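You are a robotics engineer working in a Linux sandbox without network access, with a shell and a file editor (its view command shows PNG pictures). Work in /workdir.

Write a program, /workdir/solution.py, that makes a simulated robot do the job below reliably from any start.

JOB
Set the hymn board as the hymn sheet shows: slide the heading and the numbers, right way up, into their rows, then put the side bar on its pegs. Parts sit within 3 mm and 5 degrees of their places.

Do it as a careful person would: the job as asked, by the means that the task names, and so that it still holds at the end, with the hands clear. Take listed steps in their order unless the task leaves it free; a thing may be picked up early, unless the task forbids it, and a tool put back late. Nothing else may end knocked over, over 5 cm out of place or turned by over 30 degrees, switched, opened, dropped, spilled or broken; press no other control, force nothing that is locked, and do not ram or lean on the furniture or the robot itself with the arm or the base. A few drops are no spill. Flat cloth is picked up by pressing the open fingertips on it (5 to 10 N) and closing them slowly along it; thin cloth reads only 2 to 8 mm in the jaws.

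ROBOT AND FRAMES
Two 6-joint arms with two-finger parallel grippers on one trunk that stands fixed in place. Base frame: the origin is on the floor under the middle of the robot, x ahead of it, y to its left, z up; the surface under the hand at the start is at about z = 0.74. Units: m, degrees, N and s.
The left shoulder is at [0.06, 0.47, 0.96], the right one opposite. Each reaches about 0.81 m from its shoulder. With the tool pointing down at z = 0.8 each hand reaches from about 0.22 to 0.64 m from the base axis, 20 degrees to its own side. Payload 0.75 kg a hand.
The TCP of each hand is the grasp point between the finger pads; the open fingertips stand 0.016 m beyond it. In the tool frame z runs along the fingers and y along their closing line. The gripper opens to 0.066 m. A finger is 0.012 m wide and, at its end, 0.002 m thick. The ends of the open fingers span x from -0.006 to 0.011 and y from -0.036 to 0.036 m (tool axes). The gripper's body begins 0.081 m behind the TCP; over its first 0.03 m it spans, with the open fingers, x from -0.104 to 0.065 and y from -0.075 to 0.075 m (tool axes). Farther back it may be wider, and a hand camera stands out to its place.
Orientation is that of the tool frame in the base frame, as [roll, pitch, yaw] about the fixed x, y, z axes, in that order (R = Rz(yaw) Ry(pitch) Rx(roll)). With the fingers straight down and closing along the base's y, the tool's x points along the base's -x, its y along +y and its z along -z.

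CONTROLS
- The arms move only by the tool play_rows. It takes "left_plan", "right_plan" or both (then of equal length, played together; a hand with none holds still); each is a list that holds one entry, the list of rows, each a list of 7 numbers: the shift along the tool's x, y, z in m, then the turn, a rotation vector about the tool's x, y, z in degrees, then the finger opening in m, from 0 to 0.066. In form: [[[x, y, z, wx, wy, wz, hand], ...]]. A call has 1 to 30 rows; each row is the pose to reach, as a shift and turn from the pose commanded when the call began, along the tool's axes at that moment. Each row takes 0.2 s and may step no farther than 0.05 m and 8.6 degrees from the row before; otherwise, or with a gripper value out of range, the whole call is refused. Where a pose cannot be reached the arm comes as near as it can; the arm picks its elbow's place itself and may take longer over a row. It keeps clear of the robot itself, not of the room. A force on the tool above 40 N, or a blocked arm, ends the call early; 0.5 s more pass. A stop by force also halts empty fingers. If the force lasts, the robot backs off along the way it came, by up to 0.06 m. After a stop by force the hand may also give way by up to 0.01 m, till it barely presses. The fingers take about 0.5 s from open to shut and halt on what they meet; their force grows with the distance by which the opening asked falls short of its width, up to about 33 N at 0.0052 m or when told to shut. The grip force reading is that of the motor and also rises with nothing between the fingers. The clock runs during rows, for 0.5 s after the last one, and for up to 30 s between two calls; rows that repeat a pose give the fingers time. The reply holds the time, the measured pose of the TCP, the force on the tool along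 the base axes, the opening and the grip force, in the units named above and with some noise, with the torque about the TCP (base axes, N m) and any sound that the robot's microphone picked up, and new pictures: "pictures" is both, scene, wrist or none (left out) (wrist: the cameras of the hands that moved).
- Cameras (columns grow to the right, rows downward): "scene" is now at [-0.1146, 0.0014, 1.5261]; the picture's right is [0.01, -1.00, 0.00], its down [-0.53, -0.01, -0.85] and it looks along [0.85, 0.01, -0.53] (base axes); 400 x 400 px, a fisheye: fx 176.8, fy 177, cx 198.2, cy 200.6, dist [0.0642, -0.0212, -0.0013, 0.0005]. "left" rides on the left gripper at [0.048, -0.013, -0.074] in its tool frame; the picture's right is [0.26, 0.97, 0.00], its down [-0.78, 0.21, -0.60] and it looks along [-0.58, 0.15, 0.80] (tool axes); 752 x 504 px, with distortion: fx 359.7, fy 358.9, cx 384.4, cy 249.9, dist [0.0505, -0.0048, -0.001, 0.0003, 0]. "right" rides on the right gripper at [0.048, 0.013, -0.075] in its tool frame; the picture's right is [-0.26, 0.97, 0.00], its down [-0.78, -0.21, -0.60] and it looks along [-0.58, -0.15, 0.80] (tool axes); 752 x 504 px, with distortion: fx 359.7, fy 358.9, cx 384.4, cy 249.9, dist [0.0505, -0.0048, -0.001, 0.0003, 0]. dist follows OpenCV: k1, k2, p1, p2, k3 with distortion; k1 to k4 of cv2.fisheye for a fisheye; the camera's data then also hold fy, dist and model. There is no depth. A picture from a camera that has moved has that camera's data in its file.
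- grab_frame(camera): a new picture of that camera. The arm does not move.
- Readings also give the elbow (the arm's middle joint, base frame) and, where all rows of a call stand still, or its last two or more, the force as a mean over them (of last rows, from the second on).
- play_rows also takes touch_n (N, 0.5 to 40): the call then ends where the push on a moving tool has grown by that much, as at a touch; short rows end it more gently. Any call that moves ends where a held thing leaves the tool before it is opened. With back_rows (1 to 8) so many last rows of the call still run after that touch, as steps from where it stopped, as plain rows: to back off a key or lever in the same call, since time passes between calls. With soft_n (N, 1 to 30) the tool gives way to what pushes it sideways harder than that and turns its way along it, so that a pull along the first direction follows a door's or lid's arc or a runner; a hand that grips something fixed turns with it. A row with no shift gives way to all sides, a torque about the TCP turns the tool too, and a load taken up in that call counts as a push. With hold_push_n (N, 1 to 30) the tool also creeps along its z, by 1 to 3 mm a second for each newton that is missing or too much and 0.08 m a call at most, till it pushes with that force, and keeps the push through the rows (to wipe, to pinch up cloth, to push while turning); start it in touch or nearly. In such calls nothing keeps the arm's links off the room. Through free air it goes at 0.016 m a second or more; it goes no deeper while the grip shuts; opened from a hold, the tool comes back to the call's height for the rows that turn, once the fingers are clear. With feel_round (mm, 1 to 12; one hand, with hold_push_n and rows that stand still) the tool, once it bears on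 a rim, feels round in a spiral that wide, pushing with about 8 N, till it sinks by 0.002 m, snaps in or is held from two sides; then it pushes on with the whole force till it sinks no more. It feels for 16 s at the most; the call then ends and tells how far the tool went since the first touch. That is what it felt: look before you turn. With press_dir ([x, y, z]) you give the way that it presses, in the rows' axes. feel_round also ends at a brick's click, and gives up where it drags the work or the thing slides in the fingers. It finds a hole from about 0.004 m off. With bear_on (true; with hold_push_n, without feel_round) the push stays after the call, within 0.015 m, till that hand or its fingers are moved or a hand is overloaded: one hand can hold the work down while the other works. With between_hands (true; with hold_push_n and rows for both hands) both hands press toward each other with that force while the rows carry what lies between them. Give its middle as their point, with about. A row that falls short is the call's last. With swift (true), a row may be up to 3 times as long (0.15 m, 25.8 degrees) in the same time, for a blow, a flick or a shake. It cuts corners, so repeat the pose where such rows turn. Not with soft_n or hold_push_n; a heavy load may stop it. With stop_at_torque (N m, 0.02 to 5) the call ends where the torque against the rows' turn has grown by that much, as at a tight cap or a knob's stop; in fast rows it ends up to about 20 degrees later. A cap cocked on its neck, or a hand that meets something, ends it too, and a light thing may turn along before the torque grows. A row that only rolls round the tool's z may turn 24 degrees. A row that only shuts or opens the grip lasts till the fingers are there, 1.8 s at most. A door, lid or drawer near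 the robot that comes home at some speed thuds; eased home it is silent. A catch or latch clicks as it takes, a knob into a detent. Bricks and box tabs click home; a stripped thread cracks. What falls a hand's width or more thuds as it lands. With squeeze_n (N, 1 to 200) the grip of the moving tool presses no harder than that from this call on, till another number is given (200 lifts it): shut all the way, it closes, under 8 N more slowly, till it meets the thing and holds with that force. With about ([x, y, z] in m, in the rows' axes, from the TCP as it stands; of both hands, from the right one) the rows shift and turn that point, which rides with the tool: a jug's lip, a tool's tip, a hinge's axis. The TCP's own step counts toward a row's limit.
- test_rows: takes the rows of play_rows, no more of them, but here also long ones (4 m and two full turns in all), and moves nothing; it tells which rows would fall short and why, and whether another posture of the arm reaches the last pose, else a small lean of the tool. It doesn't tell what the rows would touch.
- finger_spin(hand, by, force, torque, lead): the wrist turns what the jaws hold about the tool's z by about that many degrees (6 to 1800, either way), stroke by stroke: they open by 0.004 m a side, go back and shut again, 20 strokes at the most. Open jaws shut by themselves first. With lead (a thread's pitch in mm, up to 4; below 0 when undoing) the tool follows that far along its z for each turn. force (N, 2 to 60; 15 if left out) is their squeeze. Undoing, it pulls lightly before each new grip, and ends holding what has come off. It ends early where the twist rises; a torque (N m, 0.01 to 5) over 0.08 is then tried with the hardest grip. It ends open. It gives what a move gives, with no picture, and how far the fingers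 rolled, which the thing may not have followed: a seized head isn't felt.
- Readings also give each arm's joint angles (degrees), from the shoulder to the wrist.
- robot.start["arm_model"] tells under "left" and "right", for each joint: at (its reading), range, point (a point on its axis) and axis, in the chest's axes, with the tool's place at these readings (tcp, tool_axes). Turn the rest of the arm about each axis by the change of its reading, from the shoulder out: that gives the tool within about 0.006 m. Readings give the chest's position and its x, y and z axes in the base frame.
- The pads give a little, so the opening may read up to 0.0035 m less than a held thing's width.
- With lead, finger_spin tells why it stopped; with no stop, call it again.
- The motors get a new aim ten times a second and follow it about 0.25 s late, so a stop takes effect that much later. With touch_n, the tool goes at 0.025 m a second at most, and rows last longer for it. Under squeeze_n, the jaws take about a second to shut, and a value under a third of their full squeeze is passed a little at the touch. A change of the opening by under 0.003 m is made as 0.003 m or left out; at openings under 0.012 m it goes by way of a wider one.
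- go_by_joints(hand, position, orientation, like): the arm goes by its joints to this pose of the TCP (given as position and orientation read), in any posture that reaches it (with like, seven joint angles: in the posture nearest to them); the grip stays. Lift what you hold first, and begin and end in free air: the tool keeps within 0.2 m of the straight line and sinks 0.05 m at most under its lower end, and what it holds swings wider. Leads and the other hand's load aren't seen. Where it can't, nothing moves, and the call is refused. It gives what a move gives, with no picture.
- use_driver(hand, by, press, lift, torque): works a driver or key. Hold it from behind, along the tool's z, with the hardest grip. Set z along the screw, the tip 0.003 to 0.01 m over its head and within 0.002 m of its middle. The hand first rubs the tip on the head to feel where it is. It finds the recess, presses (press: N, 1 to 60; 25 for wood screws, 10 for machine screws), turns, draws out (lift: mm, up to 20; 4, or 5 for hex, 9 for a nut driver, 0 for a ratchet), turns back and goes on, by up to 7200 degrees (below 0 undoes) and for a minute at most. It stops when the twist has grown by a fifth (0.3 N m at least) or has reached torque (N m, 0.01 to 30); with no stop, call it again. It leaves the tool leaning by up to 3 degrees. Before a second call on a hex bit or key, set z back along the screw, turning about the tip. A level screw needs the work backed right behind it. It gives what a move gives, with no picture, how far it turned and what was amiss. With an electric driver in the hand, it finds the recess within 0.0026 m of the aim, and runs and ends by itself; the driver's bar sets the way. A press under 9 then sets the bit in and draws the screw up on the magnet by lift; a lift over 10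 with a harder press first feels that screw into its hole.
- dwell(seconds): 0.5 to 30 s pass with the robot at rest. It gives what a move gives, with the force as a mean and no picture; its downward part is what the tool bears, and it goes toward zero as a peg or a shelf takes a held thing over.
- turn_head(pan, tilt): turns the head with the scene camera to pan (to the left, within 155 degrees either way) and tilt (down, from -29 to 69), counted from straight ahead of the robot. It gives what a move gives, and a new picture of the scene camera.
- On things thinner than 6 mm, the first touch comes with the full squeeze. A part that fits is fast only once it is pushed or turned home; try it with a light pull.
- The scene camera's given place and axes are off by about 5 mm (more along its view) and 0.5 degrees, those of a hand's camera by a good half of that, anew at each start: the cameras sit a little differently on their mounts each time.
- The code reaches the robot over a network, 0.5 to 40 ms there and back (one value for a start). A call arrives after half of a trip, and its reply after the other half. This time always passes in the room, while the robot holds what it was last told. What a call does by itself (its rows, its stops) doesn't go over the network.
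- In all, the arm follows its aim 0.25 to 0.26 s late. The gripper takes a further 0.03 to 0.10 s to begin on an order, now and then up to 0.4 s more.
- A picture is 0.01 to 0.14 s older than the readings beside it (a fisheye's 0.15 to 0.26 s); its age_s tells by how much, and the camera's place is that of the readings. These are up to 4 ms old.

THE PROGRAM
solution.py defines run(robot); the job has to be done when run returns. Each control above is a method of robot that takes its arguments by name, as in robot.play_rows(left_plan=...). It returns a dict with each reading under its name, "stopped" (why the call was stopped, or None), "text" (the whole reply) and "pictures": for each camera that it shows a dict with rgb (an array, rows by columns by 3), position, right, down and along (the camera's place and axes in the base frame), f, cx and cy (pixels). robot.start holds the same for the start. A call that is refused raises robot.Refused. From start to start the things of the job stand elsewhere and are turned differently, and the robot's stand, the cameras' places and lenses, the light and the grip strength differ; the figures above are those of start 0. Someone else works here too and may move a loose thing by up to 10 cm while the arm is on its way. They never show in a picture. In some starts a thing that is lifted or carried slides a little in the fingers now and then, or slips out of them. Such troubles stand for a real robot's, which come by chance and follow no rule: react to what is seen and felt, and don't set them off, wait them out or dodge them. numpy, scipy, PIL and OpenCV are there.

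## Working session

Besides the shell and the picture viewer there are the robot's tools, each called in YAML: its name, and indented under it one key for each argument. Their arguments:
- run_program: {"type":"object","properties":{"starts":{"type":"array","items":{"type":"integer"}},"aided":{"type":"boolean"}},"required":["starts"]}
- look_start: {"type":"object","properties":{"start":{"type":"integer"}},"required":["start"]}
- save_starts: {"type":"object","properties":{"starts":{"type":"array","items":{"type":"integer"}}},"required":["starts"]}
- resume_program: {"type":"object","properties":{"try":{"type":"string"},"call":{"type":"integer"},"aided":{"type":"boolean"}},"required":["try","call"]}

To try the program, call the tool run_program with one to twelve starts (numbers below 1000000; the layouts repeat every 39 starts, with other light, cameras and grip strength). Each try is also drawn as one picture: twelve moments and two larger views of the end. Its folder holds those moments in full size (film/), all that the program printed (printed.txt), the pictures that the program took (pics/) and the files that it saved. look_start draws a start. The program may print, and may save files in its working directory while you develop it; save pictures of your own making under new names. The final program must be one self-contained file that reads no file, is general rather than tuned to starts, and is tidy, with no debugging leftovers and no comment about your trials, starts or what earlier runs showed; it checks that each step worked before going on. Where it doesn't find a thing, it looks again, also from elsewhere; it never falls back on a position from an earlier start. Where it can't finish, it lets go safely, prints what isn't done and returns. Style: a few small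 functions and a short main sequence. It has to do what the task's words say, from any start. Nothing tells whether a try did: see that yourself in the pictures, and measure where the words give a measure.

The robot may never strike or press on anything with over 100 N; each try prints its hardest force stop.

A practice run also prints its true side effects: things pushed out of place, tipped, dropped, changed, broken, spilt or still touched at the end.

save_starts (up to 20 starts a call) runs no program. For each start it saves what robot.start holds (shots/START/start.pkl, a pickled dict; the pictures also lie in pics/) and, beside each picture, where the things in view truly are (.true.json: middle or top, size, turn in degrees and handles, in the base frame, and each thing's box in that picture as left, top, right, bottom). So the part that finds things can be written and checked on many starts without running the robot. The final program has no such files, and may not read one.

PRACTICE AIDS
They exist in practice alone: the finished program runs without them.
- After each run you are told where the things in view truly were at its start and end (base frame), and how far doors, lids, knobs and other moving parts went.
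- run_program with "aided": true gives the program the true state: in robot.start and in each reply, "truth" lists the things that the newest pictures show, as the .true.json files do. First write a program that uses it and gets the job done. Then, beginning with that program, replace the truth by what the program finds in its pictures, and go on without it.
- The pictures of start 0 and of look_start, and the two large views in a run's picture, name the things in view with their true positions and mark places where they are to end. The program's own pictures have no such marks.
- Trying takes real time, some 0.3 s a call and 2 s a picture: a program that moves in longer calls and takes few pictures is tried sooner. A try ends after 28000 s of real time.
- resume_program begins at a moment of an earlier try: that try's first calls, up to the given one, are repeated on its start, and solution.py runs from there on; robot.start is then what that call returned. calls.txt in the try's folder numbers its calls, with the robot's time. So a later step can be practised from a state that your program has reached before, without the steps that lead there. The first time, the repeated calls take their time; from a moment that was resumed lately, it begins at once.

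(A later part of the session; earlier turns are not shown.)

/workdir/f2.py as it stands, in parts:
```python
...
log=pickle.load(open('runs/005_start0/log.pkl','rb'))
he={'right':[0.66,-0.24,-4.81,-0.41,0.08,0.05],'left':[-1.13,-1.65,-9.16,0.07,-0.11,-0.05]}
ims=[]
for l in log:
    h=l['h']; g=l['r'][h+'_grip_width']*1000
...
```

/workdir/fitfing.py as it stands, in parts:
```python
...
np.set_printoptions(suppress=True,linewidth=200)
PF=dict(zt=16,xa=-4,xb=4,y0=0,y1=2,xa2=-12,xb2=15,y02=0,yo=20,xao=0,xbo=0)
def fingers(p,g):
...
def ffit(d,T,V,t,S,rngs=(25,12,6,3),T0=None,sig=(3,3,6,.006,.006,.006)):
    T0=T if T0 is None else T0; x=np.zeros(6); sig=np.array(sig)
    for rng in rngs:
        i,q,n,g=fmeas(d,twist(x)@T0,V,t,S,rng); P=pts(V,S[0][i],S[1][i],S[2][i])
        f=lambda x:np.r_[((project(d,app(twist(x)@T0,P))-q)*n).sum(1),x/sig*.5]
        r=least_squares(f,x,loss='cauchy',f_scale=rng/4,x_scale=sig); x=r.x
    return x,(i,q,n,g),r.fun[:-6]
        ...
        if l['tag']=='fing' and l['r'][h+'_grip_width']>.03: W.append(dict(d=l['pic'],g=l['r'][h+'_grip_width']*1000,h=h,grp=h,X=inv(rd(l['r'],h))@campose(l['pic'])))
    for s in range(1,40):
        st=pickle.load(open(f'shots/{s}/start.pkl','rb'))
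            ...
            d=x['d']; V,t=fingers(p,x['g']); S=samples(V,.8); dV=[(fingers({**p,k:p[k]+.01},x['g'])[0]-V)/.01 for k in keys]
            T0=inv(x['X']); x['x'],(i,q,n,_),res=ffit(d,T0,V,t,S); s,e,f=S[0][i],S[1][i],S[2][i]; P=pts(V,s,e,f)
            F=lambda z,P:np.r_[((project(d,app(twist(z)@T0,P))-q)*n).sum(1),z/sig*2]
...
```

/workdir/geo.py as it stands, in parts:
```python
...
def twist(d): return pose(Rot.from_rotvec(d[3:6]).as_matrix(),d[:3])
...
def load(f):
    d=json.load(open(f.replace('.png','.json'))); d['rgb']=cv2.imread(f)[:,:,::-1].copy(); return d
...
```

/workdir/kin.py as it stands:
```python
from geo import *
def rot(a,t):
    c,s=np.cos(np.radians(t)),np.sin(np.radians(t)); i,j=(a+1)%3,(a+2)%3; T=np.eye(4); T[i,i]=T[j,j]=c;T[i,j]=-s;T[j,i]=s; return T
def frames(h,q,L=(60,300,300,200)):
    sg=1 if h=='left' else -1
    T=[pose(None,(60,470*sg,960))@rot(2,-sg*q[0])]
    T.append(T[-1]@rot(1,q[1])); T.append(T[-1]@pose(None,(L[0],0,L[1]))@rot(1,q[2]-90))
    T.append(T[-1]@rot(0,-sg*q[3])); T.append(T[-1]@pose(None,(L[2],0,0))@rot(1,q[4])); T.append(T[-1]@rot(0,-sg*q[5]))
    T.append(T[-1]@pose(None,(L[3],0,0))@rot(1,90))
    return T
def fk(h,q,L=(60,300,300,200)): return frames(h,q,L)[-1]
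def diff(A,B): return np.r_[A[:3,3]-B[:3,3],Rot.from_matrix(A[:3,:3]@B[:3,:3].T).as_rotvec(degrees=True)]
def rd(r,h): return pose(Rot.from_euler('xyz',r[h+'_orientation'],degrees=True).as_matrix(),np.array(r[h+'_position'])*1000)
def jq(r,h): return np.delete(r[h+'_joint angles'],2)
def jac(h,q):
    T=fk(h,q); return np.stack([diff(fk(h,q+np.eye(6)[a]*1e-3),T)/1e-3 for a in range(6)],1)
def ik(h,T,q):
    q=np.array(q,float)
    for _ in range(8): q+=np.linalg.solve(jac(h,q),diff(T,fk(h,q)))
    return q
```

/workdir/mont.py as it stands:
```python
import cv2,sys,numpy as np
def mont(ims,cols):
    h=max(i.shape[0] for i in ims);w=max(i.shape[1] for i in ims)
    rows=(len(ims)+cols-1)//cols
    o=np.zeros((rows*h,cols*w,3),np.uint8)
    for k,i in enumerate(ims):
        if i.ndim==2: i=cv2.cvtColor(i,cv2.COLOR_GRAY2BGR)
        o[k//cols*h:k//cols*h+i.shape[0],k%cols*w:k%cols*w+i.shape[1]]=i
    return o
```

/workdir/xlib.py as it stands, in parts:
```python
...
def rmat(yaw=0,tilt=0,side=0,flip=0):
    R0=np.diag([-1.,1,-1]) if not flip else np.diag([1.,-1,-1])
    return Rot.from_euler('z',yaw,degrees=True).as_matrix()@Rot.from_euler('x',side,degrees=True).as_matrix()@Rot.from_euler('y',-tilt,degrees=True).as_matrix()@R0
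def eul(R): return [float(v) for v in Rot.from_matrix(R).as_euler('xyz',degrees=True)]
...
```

View /workdir/v/a.png

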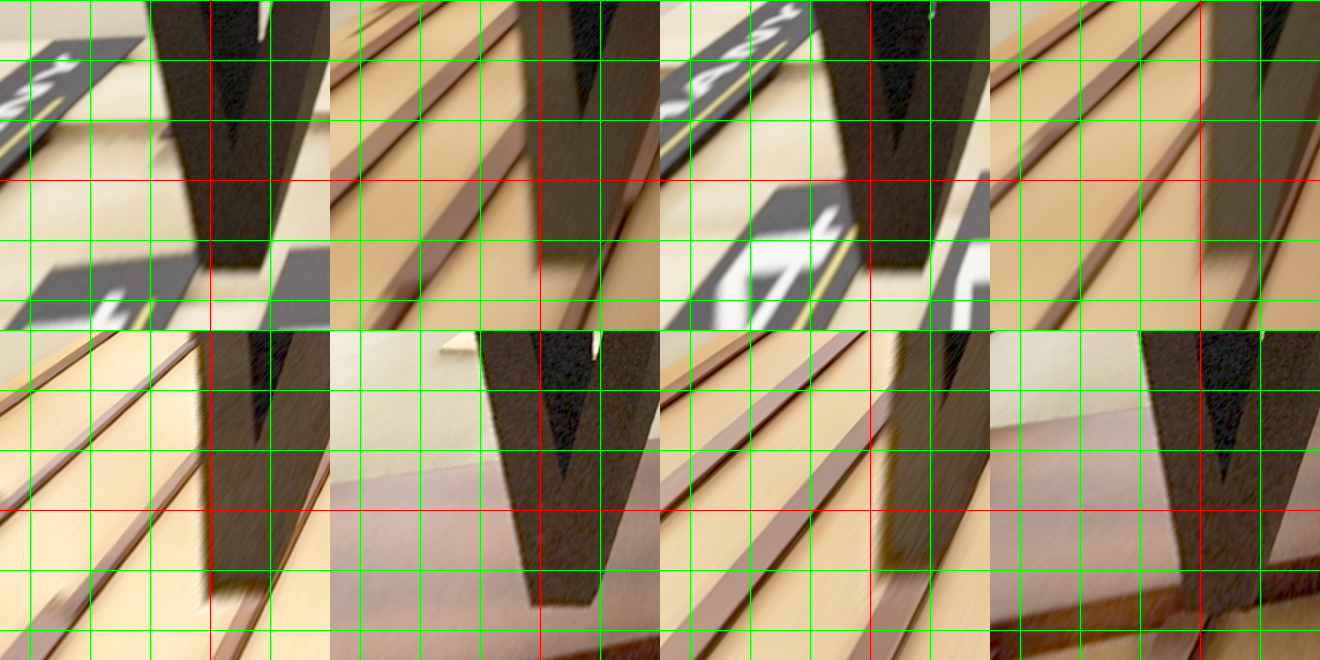

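```bash
cd /workdir; python3 - <<'E'
import re
s=open('fitfing.py').read()
s=s.replace("PF=dict(zt=16,xa=-4,xb=4,y0=0,y1=2,xa2=-12,xb2=15,y02=0,yo=20,xao=0,xbo=0)","PF=dict(zt=15.5,xa=-2,xb=9,y0=0.3,y1=2,xa2=-9,xb2=17,y02=2.5,yo=16)")
s=s.replace("    for s in range(1,40):","""    he={'right':[0.66,-0.24,-4.81,-0.41,0.08,0.05],'left':[-1.13,-1.65,-9.16,0.07,-0.11,-0.05]}
    for x in W: x['X']=x['X']@twist(np.array(he[x['h']])*[1,1,1,.01745,.01745,.01745]); x['sig']=np.array([.2,.2,.3,.001,.001,.001])
    for s in range(1,40):""")
s=s.replace("ffit(d,T0,V,t,S);","ffit(d,T0,V,t,S,(25,12,6,3) if 'sig' not in x else (10,6,3),sig=x.get('sig',(3,3,6,.006,.006,.006))); sig=x.get('sig',np.array((3,3,6,.006,.006,.006)));")
open('fitfing.py','w').write(s)
E
python3 fitfing.py
```

```text
0.16 {'zt': 15.99, 'xa': -1.78, 'xb': 8.26, 'y0': 0.23, 'y1': 2.03, 'xa2': -11.83, 'xb2': 14.62, 'y02': 2.87, 'yo': 13.92}
0.08 {'zt': 16.24, 'xa': -1.8, 'xb': 8.22, 'y0': 0.2, 'y1': 1.92, 'xa2': -12.07, 'xb2': 14.29, 'y02': 2.92, 'yo': 14.81}
0.08 {'zt': 16.24, 'xa': -1.8, 'xb': 8.22, 'y0': 0.21, 'y1': 1.94, 'xa2': -12.08, 'xb2': 14.3, 'y02': 2.92, 'yo': 14.79}
0.08 {'zt': 16.23, 'xa': -1.79, 'xb': 8.22, 'y0': 0.2, 'y1': 1.93, 'xa2': -12.09, 'xb2': 14.3, 'y02': 2.93, 'yo': 14.79}
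0.08 {'zt': 16.23, 'xa': -1.79, 'xb': 8.22, 'y0': 0.2, 'y1': 1.94, 'xa2': -12.09, 'xb2': 14.29, 'y02': 2.92, 'yo': 14.81}
0.08 {'zt': 16.23, 'xa': -1.79, 'xb': 8.22, 'y0': 0.2, 'y1': 1.94, 'xa2': -12.1, 'xb2': 14.3, 'y02': 2.93, 'yo': 14.8}
right 66.0 [-0.01  0.22 -0.26 -0.02  0.03 -0.14]
right 52.0 [-0.03 -0.19 -0.43 -0.02  0.03 -0.16]
right 38.0 [ 0.04 -0.3  -0.02 -0.04  0.03 -0.14]
right 65.9 [-0.1   0.23 -0.17 -0.03  0.   -0.12]
left 66.0 [-0.15  0.13  0.09  0.03  0.03 -0.16]
left 52.0 [-0.36 -0.05  0.27  0.03  0.01 -0.21]
left 38.0 [-0.28 -0.27  0.7   0.02 -0.01 -0.1 ]
left 66.0 [-0.2   0.07 -0.17  0.    0.02 -0.17]
left [-0.34  0.05  0.41 -0.01 -0.03  0.09] [1.43 1.55 3.06 0.18 0.2  0.17]
[ 48.40155434 -13.48453933 -74.64987758] [0.15092182 0.17541253 0.17465956]
right [-0.51 -0.51  0.59  0.01  0.14 -0.19] [2.1  1.79 3.76 0.19 0.68 0.46]
[ 47.79043776  12.40280671 -74.38147726] [0.53832032 0.18077369 0.66650419]
```

View /workdir/v/a.png

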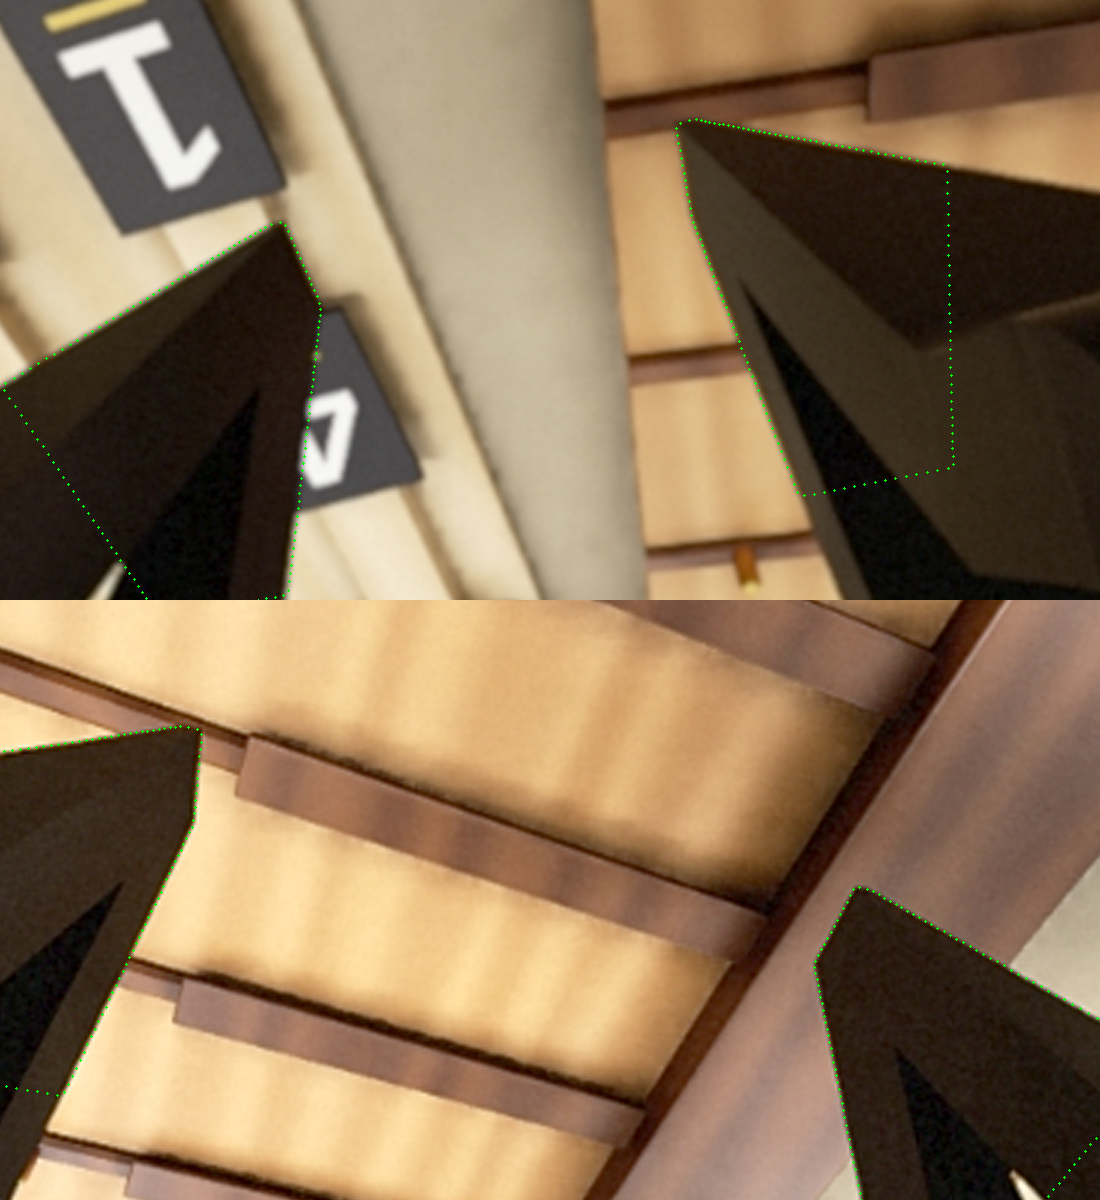

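```bash
cd /workdir; cat >> xlib.py <<'E'
def pose(R=None,p=(0,0,0)):
    T=np.eye(4)
    if R is not None: T[:3,:3]=R
    T[:3,3]=p
    return T
def inv(T): return pose(T[:3,:3].T,-T[:3,:3].T@T[:3,3])
E
sed -n '2,$p' kin.py >> xlib.py; cat >> xlib.py <<'E'
class J:
    def __init__(s,robot,h): s.r=robot; s.h=h; s.log=[]; s.grip=.066
    def got(s,r,tag):
        s.q=ik(s.h,rd(r,s.h),jq(r,s.h)); s.log.append(dict(tag=tag,h=s.h,q=s.q,qc=ik(s.h,s.T,s.q),p=rd(r,s.h),f=r[s.h+'_contact_force'],t=r['time'],stopped=r['stopped'])); s.qc=s.log[-1]['qc']; return r
    def go(s,p,**k):
        s.T=pose(rmat(**k),np.array(p)*1000.); return s.got(s.r.go_by_joints(hand=s.h,position=list(p),orientation=eul(rmat(**k))),'go')
    def play(s,qs,tag='',**k):
        rows=[]
        for q in qs:
            D=inv(s.T)@fk(s.h,q); rows.append([float(v) for v in np.r_[D[:3,3]/1000,Rot.from_matrix(D[:3,:3]).as_rotvec(degrees=True),s.grip]])
        r=s.r.play_rows(**{s.h+'_plan':[rows]},pictures='none',**k); s.T=fk(s.h,qs[-1]); return s.got(r,tag)
E
cat xlib.py > solution.py; cat >> solution.py <<'E'
def run(robot):
    j=J(robot,'right'); rs=np.random.RandomState(0)
    j.go([.33,-.15,.95],flip=1)
    j.go([.42,-.03,.86],flip=1,tilt=20); q0=j.qc.copy()
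    st=np.array([.04,.15,.1,.08,.08,.08])
    for k in list(range(1,21))+list(range(19,-21,-1))+list(range(-19,1)): j.play([q0+k*st],'ramp')
    for k in range(12): j.play([q0+st*20*rs.uniform(-1,1,6)]*1+[q0+st*20]*2+[q0+st*10,q0],'rep_minus')
    for k in range(12): j.play([q0-st*20]*2+[q0-st*10,q0+st*.2*k],'rep_plus')
    for k in range(12): j.play([q0-st*20]*2+[q0-st*(20-20*i/8)+st*.2*k for i in range(1,9)],'rep_plus_slow')
    for k in range(12): j.play([q0+st*.2*k+st*16*(-1)**i*(1-i/24) for i in range(25)],'dither')
    for k in range(4): j.got(robot.dwell(seconds=3),'dwell')
    pickle.dump(j.log,open('log.pkl','wb'))
E
```

```text
(no output)
```

run_program:
  starts: [0]

```text
start 0: the program crashed; ended at 74 s after 90 calls; force stops 0; side effects: none; picture: runs/006_start0/film.png
truly, at the start (base frame, m): hymn board middle [0.448, 0.061, 0.754], turned -98.0 degrees; side bar middle [0.406, 0.461, 0.747], turned 85.0 degrees; number card middle [0.377, 0.265, 0.754], turned -87.0 degrees; number card middle [0.459, 0.333, 0.754], turned -91.0 degrees; number card middle [0.459, 0.265, 0.754], turned -91.0 degrees; number card middle [0.295, 0.333, 0.754], turned -92.0 degrees; number card middle [0.541, 0.333, 0.754], turned -89.0 degrees; number card middle [0.353, -0.191, 0.754], turned -91.0 degrees; number card middle [0.295, 0.265, 0.754], turned -90.0 degrees; number card middle [0.435, -0.19, 0.754], turned -88.0 degrees; number card middle [0.377, 0.333, 0.754], turned -90.0 degrees; number card middle [0.541, 0.265, 0.754], turned -91.0 degrees; number card middle [0.352, -0.123, 0.754], turned -89.0 degrees; number card middle [0.434, -0.122, 0.754], turned -87.0 degrees; heading card middle [0.541, -0.154, 0.754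], turned -88.0 degrees; card rest middle [0.476, -0.155, 0.746], turned -89.0 degrees
truly, at the end (base frame, m): hymn board middle [0.448, 0.061, 0.754], turned -98.0 degrees; side bar middle [0.406, 0.461, 0.747], turned 85.0 degrees; number card middle [0.377, 0.265, 0.754], turned -87.0 degrees; number card middle [0.459, 0.333, 0.754], turned -91.0 degrees; number card middle [0.459, 0.265, 0.754], turned -91.0 degrees; number card middle [0.295, 0.333, 0.754], turned -92.0 degrees; number card middle [0.541, 0.333, 0.754], turned -89.0 degrees; number card middle [0.353, -0.191, 0.754], turned -91.0 degrees; number card middle [0.295, 0.265, 0.754], turned -90.0 degrees; number card middle [0.435, -0.19, 0.754], turned -88.0 degrees; number card middle [0.377, 0.333, 0.754], turned -90.0 degrees; number card middle [0.541, 0.265, 0.754], turned -91.0 degrees; number card middle [0.352, -0.123, 0.754], turned -89.0 degrees; number card middle [0.434, -0.122, 0.754], turned -87.0 degrees; card rest middle [0.476, -0.155, 0.746], turned -89.0 degrees; card rest middle [0.418, 0.299, 0.746], turned -90.0 degrees
Traceback (most recent call last):
  File "solution.py", line 69, in run
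    for k in range(12): j.play([q0+st*20*rs.uniform(-1,1,6)]*1+[q0+st*20]*2+[q0+st*10,q0],'rep_minus')
                        ~~~~~~^^^^^^^^^^^^^^^^^^^^^^^^^^^^^^^^^^^^^^^^^^^^^^^^^^^^^^^^^^^^^^^^^^^^^^^^
  File "solution.py", line 62, in play
    r=s.r.play_rows(**{s.h+'_plan':[rows]},pictures='none',**k); s.T=fk(s.h,qs[-1]); return s.got(r,tag)
Refused: row 2 steps farther than a row can; nothing moved
```

```bash
cd /workdir; sed -i "s/j.play(\[q0+st\*20\*rs.uniform(-1,1,6)\]\*1+\[q0+st\*20\]\*2+\[q0+st\*10,q0\],'rep_minus')/j.play([q0+st*10*rs.uniform(0,1,6)]*1+[q0+st*20]*2+[q0+st*10,q0],'rep_minus')/; s/\[q0-st\*20\]\*2+/[q0-st*10]+[q0-st*20]*2+/; s/st\*16\*(-1)\*\*i\*(1-i\/24) for i in range(25)/st*13*(-1)**(i\/\/2)*(1-i\/28) for i in range(29)/" solution.py; tail -8 solution.py
```

```text
    st=np.array([.04,.15,.1,.08,.08,.08])
    for k in list(range(1,21))+list(range(19,-21,-1))+list(range(-19,1)): j.play([q0+k*st],'ramp')
    for k in range(12): j.play([q0+st*10*rs.uniform(0,1,6)]*1+[q0+st*20]*2+[q0+st*10,q0],'rep_minus')
    for k in range(12): j.play([q0-st*10]+[q0-st*20]*2+[q0-st*10,q0+st*.2*k],'rep_plus')
    for k in range(12): j.play([q0-st*10]+[q0-st*20]*2+[q0-st*(20-20*i/8)+st*.2*k for i in range(1,9)],'rep_plus_slow')
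    for k in range(12): j.play([q0+st*.2*k+st*13*(-1)**(i//2)*(1-i/28) for i in range(29)],'dither')
    for k in range(4): j.got(robot.dwell(seconds=3),'dwell')
    pickle.dump(j.log,open('log.pkl','wb'))
```

run_program:
  starts: [0]

```text
start 0: the program crashed; ended at 133 s after 119 calls; force stops 0; side effects: none; picture: runs/007_start0/film.png
truly, at the start (base frame, m): hymn board middle [0.448, 0.061, 0.754], turned -98.0 degrees; side bar middle [0.406, 0.461, 0.747], turned 85.0 degrees; number card middle [0.377, 0.265, 0.754], turned -87.0 degrees; number card middle [0.459, 0.333, 0.754], turned -91.0 degrees; number card middle [0.459, 0.265, 0.754], turned -91.0 degrees; number card middle [0.295, 0.333, 0.754], turned -92.0 degrees; number card middle [0.541, 0.333, 0.754], turned -89.0 degrees; number card middle [0.353, -0.191, 0.754], turned -91.0 degrees; number card middle [0.295, 0.265, 0.754], turned -90.0 degrees; number card middle [0.435, -0.19, 0.754], turned -88.0 degrees; number card middle [0.377, 0.333, 0.754], turned -90.0 degrees; number card middle [0.541, 0.265, 0.754], turned -91.0 degrees; number card middle [0.352, -0.123, 0.754], turned -89.0 degrees; number card middle [0.434, -0.122, 0.754], turned -87.0 degrees; heading card middle [0.541, -0.154, 0.754], turned -88.0 degrees; card rest middle [0.476, -0.155, 0.746], turned -89.0 degrees
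truly, at the end (base frame, m): hymn board middle [0.448, 0.061, 0.754], turned -98.0 degrees; side bar middle [0.406, 0.461, 0.747], turned 85.0 degrees; number card middle [0.377, 0.265, 0.754], turned -87.0 degrees; number card middle [0.459, 0.333, 0.754], turned -91.0 degrees; number card middle [0.459, 0.265, 0.754], turned -91.0 degrees; number card middle [0.295, 0.333, 0.754], turned -92.0 degrees; number card middle [0.541, 0.333, 0.754], turned -89.0 degrees; number card middle [0.353, -0.191, 0.754], turned -91.0 degrees; number card middle [0.295, 0.265, 0.754], turned -90.0 degrees; number card middle [0.435, -0.19, 0.754], turned -88.0 degrees; number card middle [0.377, 0.333, 0.754], turned -90.0 degrees; number card middle [0.541, 0.265, 0.754], turned -91.0 degrees; number card middle [0.352, -0.123, 0.754], turned -89.0 degrees; number card middle [0.434, -0.122, 0.754], turned -87.0 degrees; card rest middle [0.476, -0.155, 0.746], turned -89.0 degrees; card rest middle [0.418, 0.299, 0.746], turned -90.0 degrees
Traceback (most recent call last):
  File "solution.py", line 72, in run
    for k in range(12): j.play([q0+st*.2*k+st*13*(-1)**(i//2)*(1-i/28) for i in range(29)],'dither')
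                        ~~~~~~^^^^^^^^^^^^^^^^^^^^^^^^^^^^^^^^^^^^^^^^^^^^^^^^^^^^^^^^^^^^^^^^^^^^^^
  File "solution.py", line 62, in play
    r=s.r.play_rows(**{s.h+'_plan':[rows]},pictures='none',**k); s.T=fk(s.h,qs[-1]); return s.got(r,tag)
Refused: row 3 steps farther than a row can; nothing moved
```

```bash
cd /workdir; python3 - <<'E'
s=open('solution.py').read()
s=s.replace("st*13*(-1)**(i//2)*(1-i/28) for i in range(29)","st*14*np.sin(i*np.pi/2)*(1-i/28) for i in range(1,29)")
s=s.replace("    for k in range(12): j.play([q0+st*.2*k+st*14","    pickle.dump(j.log,open('log.pkl','wb'))\n    for k in range(12): j.play([q0+st*.2*k+st*14")
open('solution.py','w').write(s)
E
cat > pl.py <<'E'
import numpy as np,cv2
def plot(series,size=(300,420),title=''):
    im=np.full(size+(3,),255,np.uint8); xs=np.concatenate([s[0] for s in series]); ys=np.concatenate([s[1] for s in series])
    x0,x1,y0,y1=xs.min(),xs.max()+1e-9,ys.min(),ys.max()+1e-9
    f=lambda x,y:(int(40+(x-x0)/(x1-x0)*(size[1]-50)),int(size[0]-20-(y-y0)/(y1-y0)*(size[0]-40)))
    cols=[(0,0,0),(0,0,255),(255,0,0),(0,150,0),(255,0,255),(0,150,255)]
    if y0<0<y1: cv2.line(im,f(x0,0),f(x1,0),(200,200,200))
    for k,(x,y) in enumerate(series):
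        p=[f(a,b) for a,b in zip(x,y)]
        for a,b in zip(p,p[1:]): cv2.line(im,a,b,cols[k%6],1,cv2.LINE_AA)
        for a in p: cv2.circle(im,a,2,cols[k%6],-1)
    for t,p in((f'{y1:.2f}',(0,20)),(f'{y0:.2f}',(0,size[0]-20)),(f'{x0:.2f}',(30,size[0]-4)),(f'{x1:.2f}',(size[1]-45,size[0]-4)),(title,(150,12))): cv2.putText(im,t,p,0,.4,(0,0,0),1,cv2.LINE_AA)
    return im
E
```

```text
(no output)
```

run_program:
  starts: [0]

```text
start 0: the program ran to its end; ended at 221 s after 134 calls; force stops 0; side effects: none; picture: runs/008_start0/film.png
truly, at the start (base frame, m): hymn board middle [0.448, 0.061, 0.754], turned -98.0 degrees; side bar middle [0.406, 0.461, 0.747], turned 85.0 degrees; number card middle [0.377, 0.265, 0.754], turned -87.0 degrees; number card middle [0.459, 0.333, 0.754], turned -91.0 degrees; number card middle [0.459, 0.265, 0.754], turned -91.0 degrees; number card middle [0.295, 0.333, 0.754], turned -92.0 degrees; number card middle [0.541, 0.333, 0.754], turned -89.0 degrees; number card middle [0.353, -0.191, 0.754], turned -91.0 degrees; number card middle [0.295, 0.265, 0.754], turned -90.0 degrees; number card middle [0.435, -0.19, 0.754], turned -88.0 degrees; number card middle [0.377, 0.333, 0.754], turned -90.0 degrees; number card middle [0.541, 0.265, 0.754], turned -91.0 degrees; number card middle [0.352, -0.123, 0.754], turned -89.0 degrees; number card middle [0.434, -0.122, 0.754], turned -87.0 degrees; heading card middle [0.541, -0.154, 0.754], turned -88.0 degrees; card rest middle [0.476, -0.155, 0.746], turned -89.0 degrees
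truly, at the end (base frame, m): hymn board middle [0.448, 0.061, 0.754], turned -98.0 degrees; side bar middle [0.406, 0.461, 0.747], turned 85.0 degrees; number card middle [0.377, 0.265, 0.754], turned -87.0 degrees; number card middle [0.459, 0.333, 0.754], turned -91.0 degrees; number card middle [0.459, 0.265, 0.754], turned -91.0 degrees; number card middle [0.295, 0.333, 0.754], turned -92.0 degrees; number card middle [0.541, 0.333, 0.754], turned -89.0 degrees; number card middle [0.353, -0.191, 0.754], turned -91.0 degrees; number card middle [0.295, 0.265, 0.754], turned -90.0 degrees; number card middle [0.435, -0.19, 0.754], turned -88.0 degrees; number card middle [0.377, 0.333, 0.754], turned -90.0 degrees; number card middle [0.541, 0.265, 0.754], turned -91.0 degrees; number card middle [0.352, -0.123, 0.754], turned -89.0 degrees; number card middle [0.434, -0.122, 0.754], turned -87.0 degrees; card rest middle [0.476, -0.155, 0.746], turned -89.0 degrees; card rest middle [0.418, 0.299, 0.746], turned -90.0 degrees
```

```bash
cd /workdir; python3 -c "
import pickle,numpy as np,cv2
from pl import plot
from mont import mont
np.set_printoptions(suppress=True,linewidth=200)
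L=pickle.load(open('runs/008_start0/log.pkl','rb')); q0=L[1]['qc']
R=[l for l in L if l['tag']=='ramp']; q=np.array([l['q'] for l in R])-q0; c=np.array([l['qc'] for l in R])-q0
cv2.imwrite('v/a.png',mont([plot([(c[:,j],q[:,j])],title=f'joint {j}') for j in range(6)],3))
print(q0)
for tag in('rep_minus','rep_plus','rep_plus_slow','dither','dwell'):
    E=np.array([l['qc']-l['q'] for l in L if l['tag']==tag]); P=np.array([l['p'][:3,3] for l in L if l['tag']==tag])
    print(tag,E.mean(0).round(3),E.std(0).round(3)); 
    print(E[:,:3].T.round(2))
"
```

```text
[  56.46684244   41.55140882   67.267259    -18.98863812   61.1865588  -115.77689041]
rep_minus [-0.141 -2.052 -0.892 -0.265 -0.287 -0.142] [0.136 0.184 0.36  0.158 0.3   0.216]
[[-0.11 -0.3  -0.36 -0.09 -0.04 -0.09 -0.3  -0.25  0.01 -0.23 -0.01  0.09]
 [-2.03 -2.26 -2.17 -1.69 -2.27 -1.75 -2.13 -2.11 -1.97 -1.89 -2.14 -2.22]
 [-1.02 -0.16 -0.67 -1.21 -0.41 -1.46 -0.96 -0.89 -0.8  -1.37 -0.71 -1.05]]
rep_plus [ 0.154 -0.482  0.183  0.046  0.112  0.262] [0.174 0.288 0.566 0.132 0.27  0.185]
[[-0.08  0.08  0.47  0.31  0.27  0.09  0.21  0.22  0.31 -0.02  0.15 -0.16]
 [ 0.03 -0.4  -0.37 -0.29 -0.58 -0.24 -0.75 -0.52 -0.34 -0.5  -0.64 -1.18]
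 [-0.91  0.03 -0.18  0.09  0.4  -0.32  0.64  0.29 -0.24  0.48  0.48  1.45]]
rep_plus_slow [ 0.199 -0.315 -0.129 -0.027  0.16   0.182] [0.071 0.125 0.211 0.121 0.184 0.181]
[[ 0.08  0.29  0.18  0.21  0.26  0.15  0.12  0.15  0.22  0.14  0.24  0.33]
 [-0.49 -0.14 -0.27 -0.54 -0.28 -0.3  -0.29 -0.43 -0.32 -0.25 -0.1  -0.37]
 [ 0.02 -0.47 -0.04  0.24 -0.19 -0.36 -0.03  0.11  0.03 -0.2  -0.39 -0.29]]
dither [ 0.096 -1.171 -0.206 -0.287 -0.256  0.333] [0.06  0.146 0.184 0.087 0.162 0.159]
[[ 0.19 -0.04  0.09  0.12  0.07  0.18  0.06  0.09  0.1   0.03  0.14  0.12]
 [-1.2  -1.16 -1.06 -0.87 -1.13 -1.34 -1.44 -1.12 -1.23 -1.15 -1.04 -1.33]
 [-0.29 -0.16 -0.26 -0.28 -0.36 -0.18 -0.19  0.07 -0.31 -0.1   0.15 -0.57]]
dwell [ 0.121 -1.325 -0.572 -0.325  0.07   0.262] [0. 0. 0. 0. 0. 0.]
[[ 0.12  0.12  0.12  0.12]
 [-1.33 -1.33 -1.33 -1.33]
 [-0.57 -0.57 -0.57 -0.57]]
```

View /workdir/v/a.png

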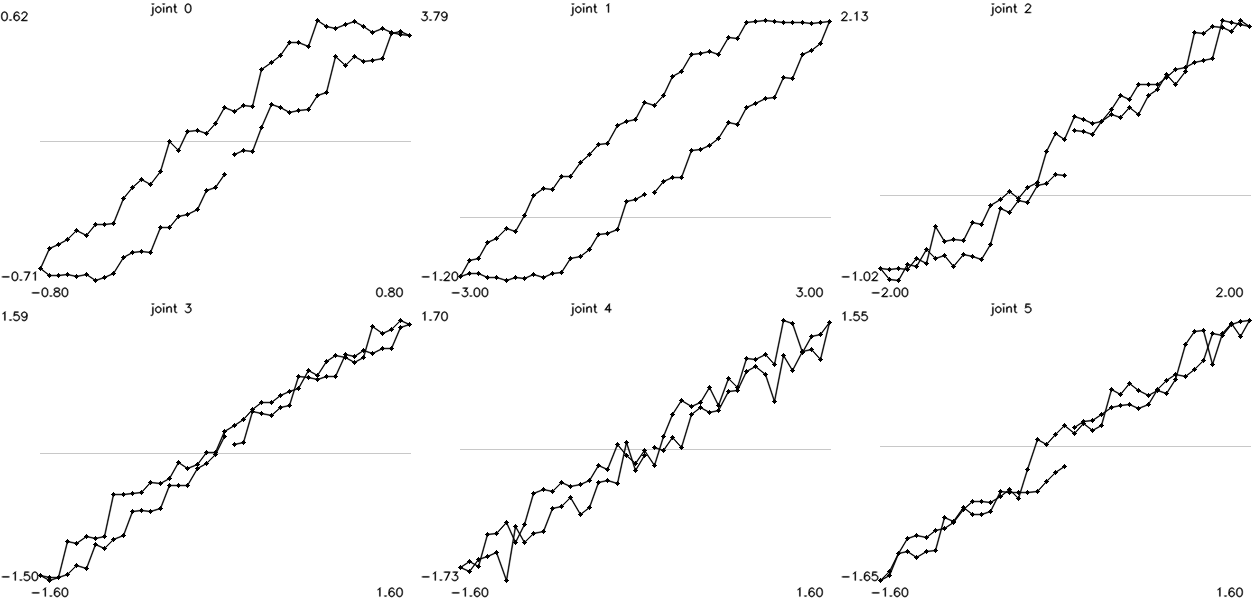

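```bash
cd /workdir; sed -i "s/f=r\[s.h+'_contact_force'\],t=/f=r[s.h+'_contact_force'],m=r[s.h+'_moment'],j=jq(r,s.h),t=/" xlib.py; cat xlib.py > solution.py; cat >> solution.py <<'E'
def run(robot):
    j=J(robot,'right'); rs=np.random.RandomState(0)
    j.go([.33,-.15,.95],flip=1)
    j.go([.42,-.03,.86],flip=1,tilt=20); q0=j.qc.copy()
    for k in range(3): j.got(robot.dwell(seconds=1),'dwell')
    for k in range(10): j.play([q0]*3,'zero')
    for k in range(15): j.play([q0+[0,0,0,0,0,1e-3*k]]*3,'tiny')
    for k in range(30): j.play([q0+[0,0,0,0,0,.3*k]]*3,'j5')
    q0=j.qc.copy()
    for k in range(30): j.play([q0+[.05*k,0,0,0,0,0]]*3,'j0')
    q0=j.qc.copy()
    for k in range(30): j.play([q0+[0,0,-.1*k,0,0,0]]*3,'j2')
    pickle.dump(j.log,open('log.pkl','wb'))
E
```

```text
(no output)
```

run_program:
  starts: [0]

```text
start 0: the program ran to its end; ended at 139 s after 120 calls; force stops 0; side effects: none; picture: runs/009_start0/film.png
truly, at the start (base frame, m): hymn board middle [0.448, 0.061, 0.754], turned -98.0 degrees; side bar middle [0.406, 0.461, 0.747], turned 85.0 degrees; number card middle [0.377, 0.265, 0.754], turned -87.0 degrees; number card middle [0.459, 0.333, 0.754], turned -91.0 degrees; number card middle [0.459, 0.265, 0.754], turned -91.0 degrees; number card middle [0.295, 0.333, 0.754], turned -92.0 degrees; number card middle [0.541, 0.333, 0.754], turned -89.0 degrees; number card middle [0.353, -0.191, 0.754], turned -91.0 degrees; number card middle [0.295, 0.265, 0.754], turned -90.0 degrees; number card middle [0.435, -0.19, 0.754], turned -88.0 degrees; number card middle [0.377, 0.333, 0.754], turned -90.0 degrees; number card middle [0.541, 0.265, 0.754], turned -91.0 degrees; number card middle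 [0.352, -0.123, 0.754], turned -89.0 degrees; number card middle [0.434, -0.122, 0.754], turned -87.0 degrees; heading card middle [0.541, -0.154, 0.754], turned -88.0 degrees; card rest middle [0.476, -0.155, 0.746], turned -89.0 degrees
truly, at the end (base frame, m): hymn board middle [0.448, 0.061, 0.754], turned -98.0 degrees; side bar middle [0.406, 0.461, 0.747], turned 85.0 degrees; number card middle [0.377, 0.265, 0.754], turned -87.0 degrees; number card middle [0.459, 0.333, 0.754], turned -91.0 degrees; number card middle [0.459, 0.265, 0.754], turned -91.0 degrees; number card middle [0.295, 0.333, 0.754], turned -92.0 degrees; number card middle [0.541, 0.333, 0.754], turned -89.0 degrees; number card middle [0.353, -0.191, 0.754], turned -91.0 degrees; number card middle [0.295, 0.265, 0.754], turned -90.0 degrees; number card middle [0.435, -0.19, 0.754], turned -88.0 degrees; number card middle [0.377, 0.333, 0.754], turned -90.0 degrees; number card middle [0.541, 0.265, 0.754], turned -91.0 degrees; number card middle [0.352, -0.123, 0.754], turned -89.0 degrees; number card middle [0.434, -0.122, 0.754], turned -87.0 degrees; card rest middle [0.476, -0.155, 0.746], turned -89.0 degrees; card rest middle [0.418, 0.299, 0.746], turned -90.0 degrees
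```

```bash
cd /workdir; python3 -c "
import pickle,numpy as np,cv2
from kin import *
from pl import plot
from mont import mont
np.set_printoptions(suppress=True,linewidth=200)
L=pickle.load(open('runs/009_start0/log.pkl','rb'))[1:]; q0=L[0]['qc']
q=np.array([l['q'] for l in L])-q0; c=np.array([l['qc'] for l in L])-q0
tau=[]
for l in L:
    Jm=jac('right',l['q'])*np.array([1e-3]*3+[np.pi/180]*3)[:,None]*180/np.pi
    tau.append(Jm.T@np.r_[l['f'],l['m']])
tau=np.array(tau); n=np.arange(len(L))
ims=[plot([(n,c[:,j]-q[:,j])],(220,520),title=f'cmd-q {j}') for j in range(6)]+[plot([(n,tau[:,j])],(220,520),title=f'tau {j}') for j in range(6)]
P=np.array([l['p'][:3,3] for l in L])
cv2.imwrite('v/a.png',mont([ims[i] for i in (0,1,2,6,7,8,3,4,5,9,10,11)],3))
print(np.diff(q[55:88],axis=0)[:,0].round(2)); print(np.diff(q[88:],axis=0)[:,2].round(2))
print(P[:30].round(1)[::3])
"
```

```text
[-0.01  0.01 -0.01  0.    0.    0.01 -0.04  0.08  0.    0.01  0.    0.    0.13  0.1   0.    0.    0.36  0.01 -0.03  0.    0.08  0.12  0.08  0.    0.07  0.12  0.    0.    0.11 -0.    0.    0.  ]
[ 0.    0.    0.   -0.08 -0.07 -0.12 -0.26  0.14 -0.03  0.   -0.31 -0.15  0.05  0.   -0.1  -0.53 -0.   -0.21  0.   -0.36 -0.11 -0.49 -0.2   0.25  0.04 -0.03  0.   -0.45 -0.11 -0.  ]
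[[415.9 -35.4 850.7]
 [418.5 -32.4 851.5]
 [418.5 -32.4 851.5]
 [418.5 -32.4 851.5]
 [418.5 -32.4 851.5]
 [418.5 -32.4 851.5]
 [418.5 -32.4 851.5]
 [418.5 -32.4 851.5]
 [418.5 -32.4 851.5]
 [418.5 -32.4 851.5]]
```

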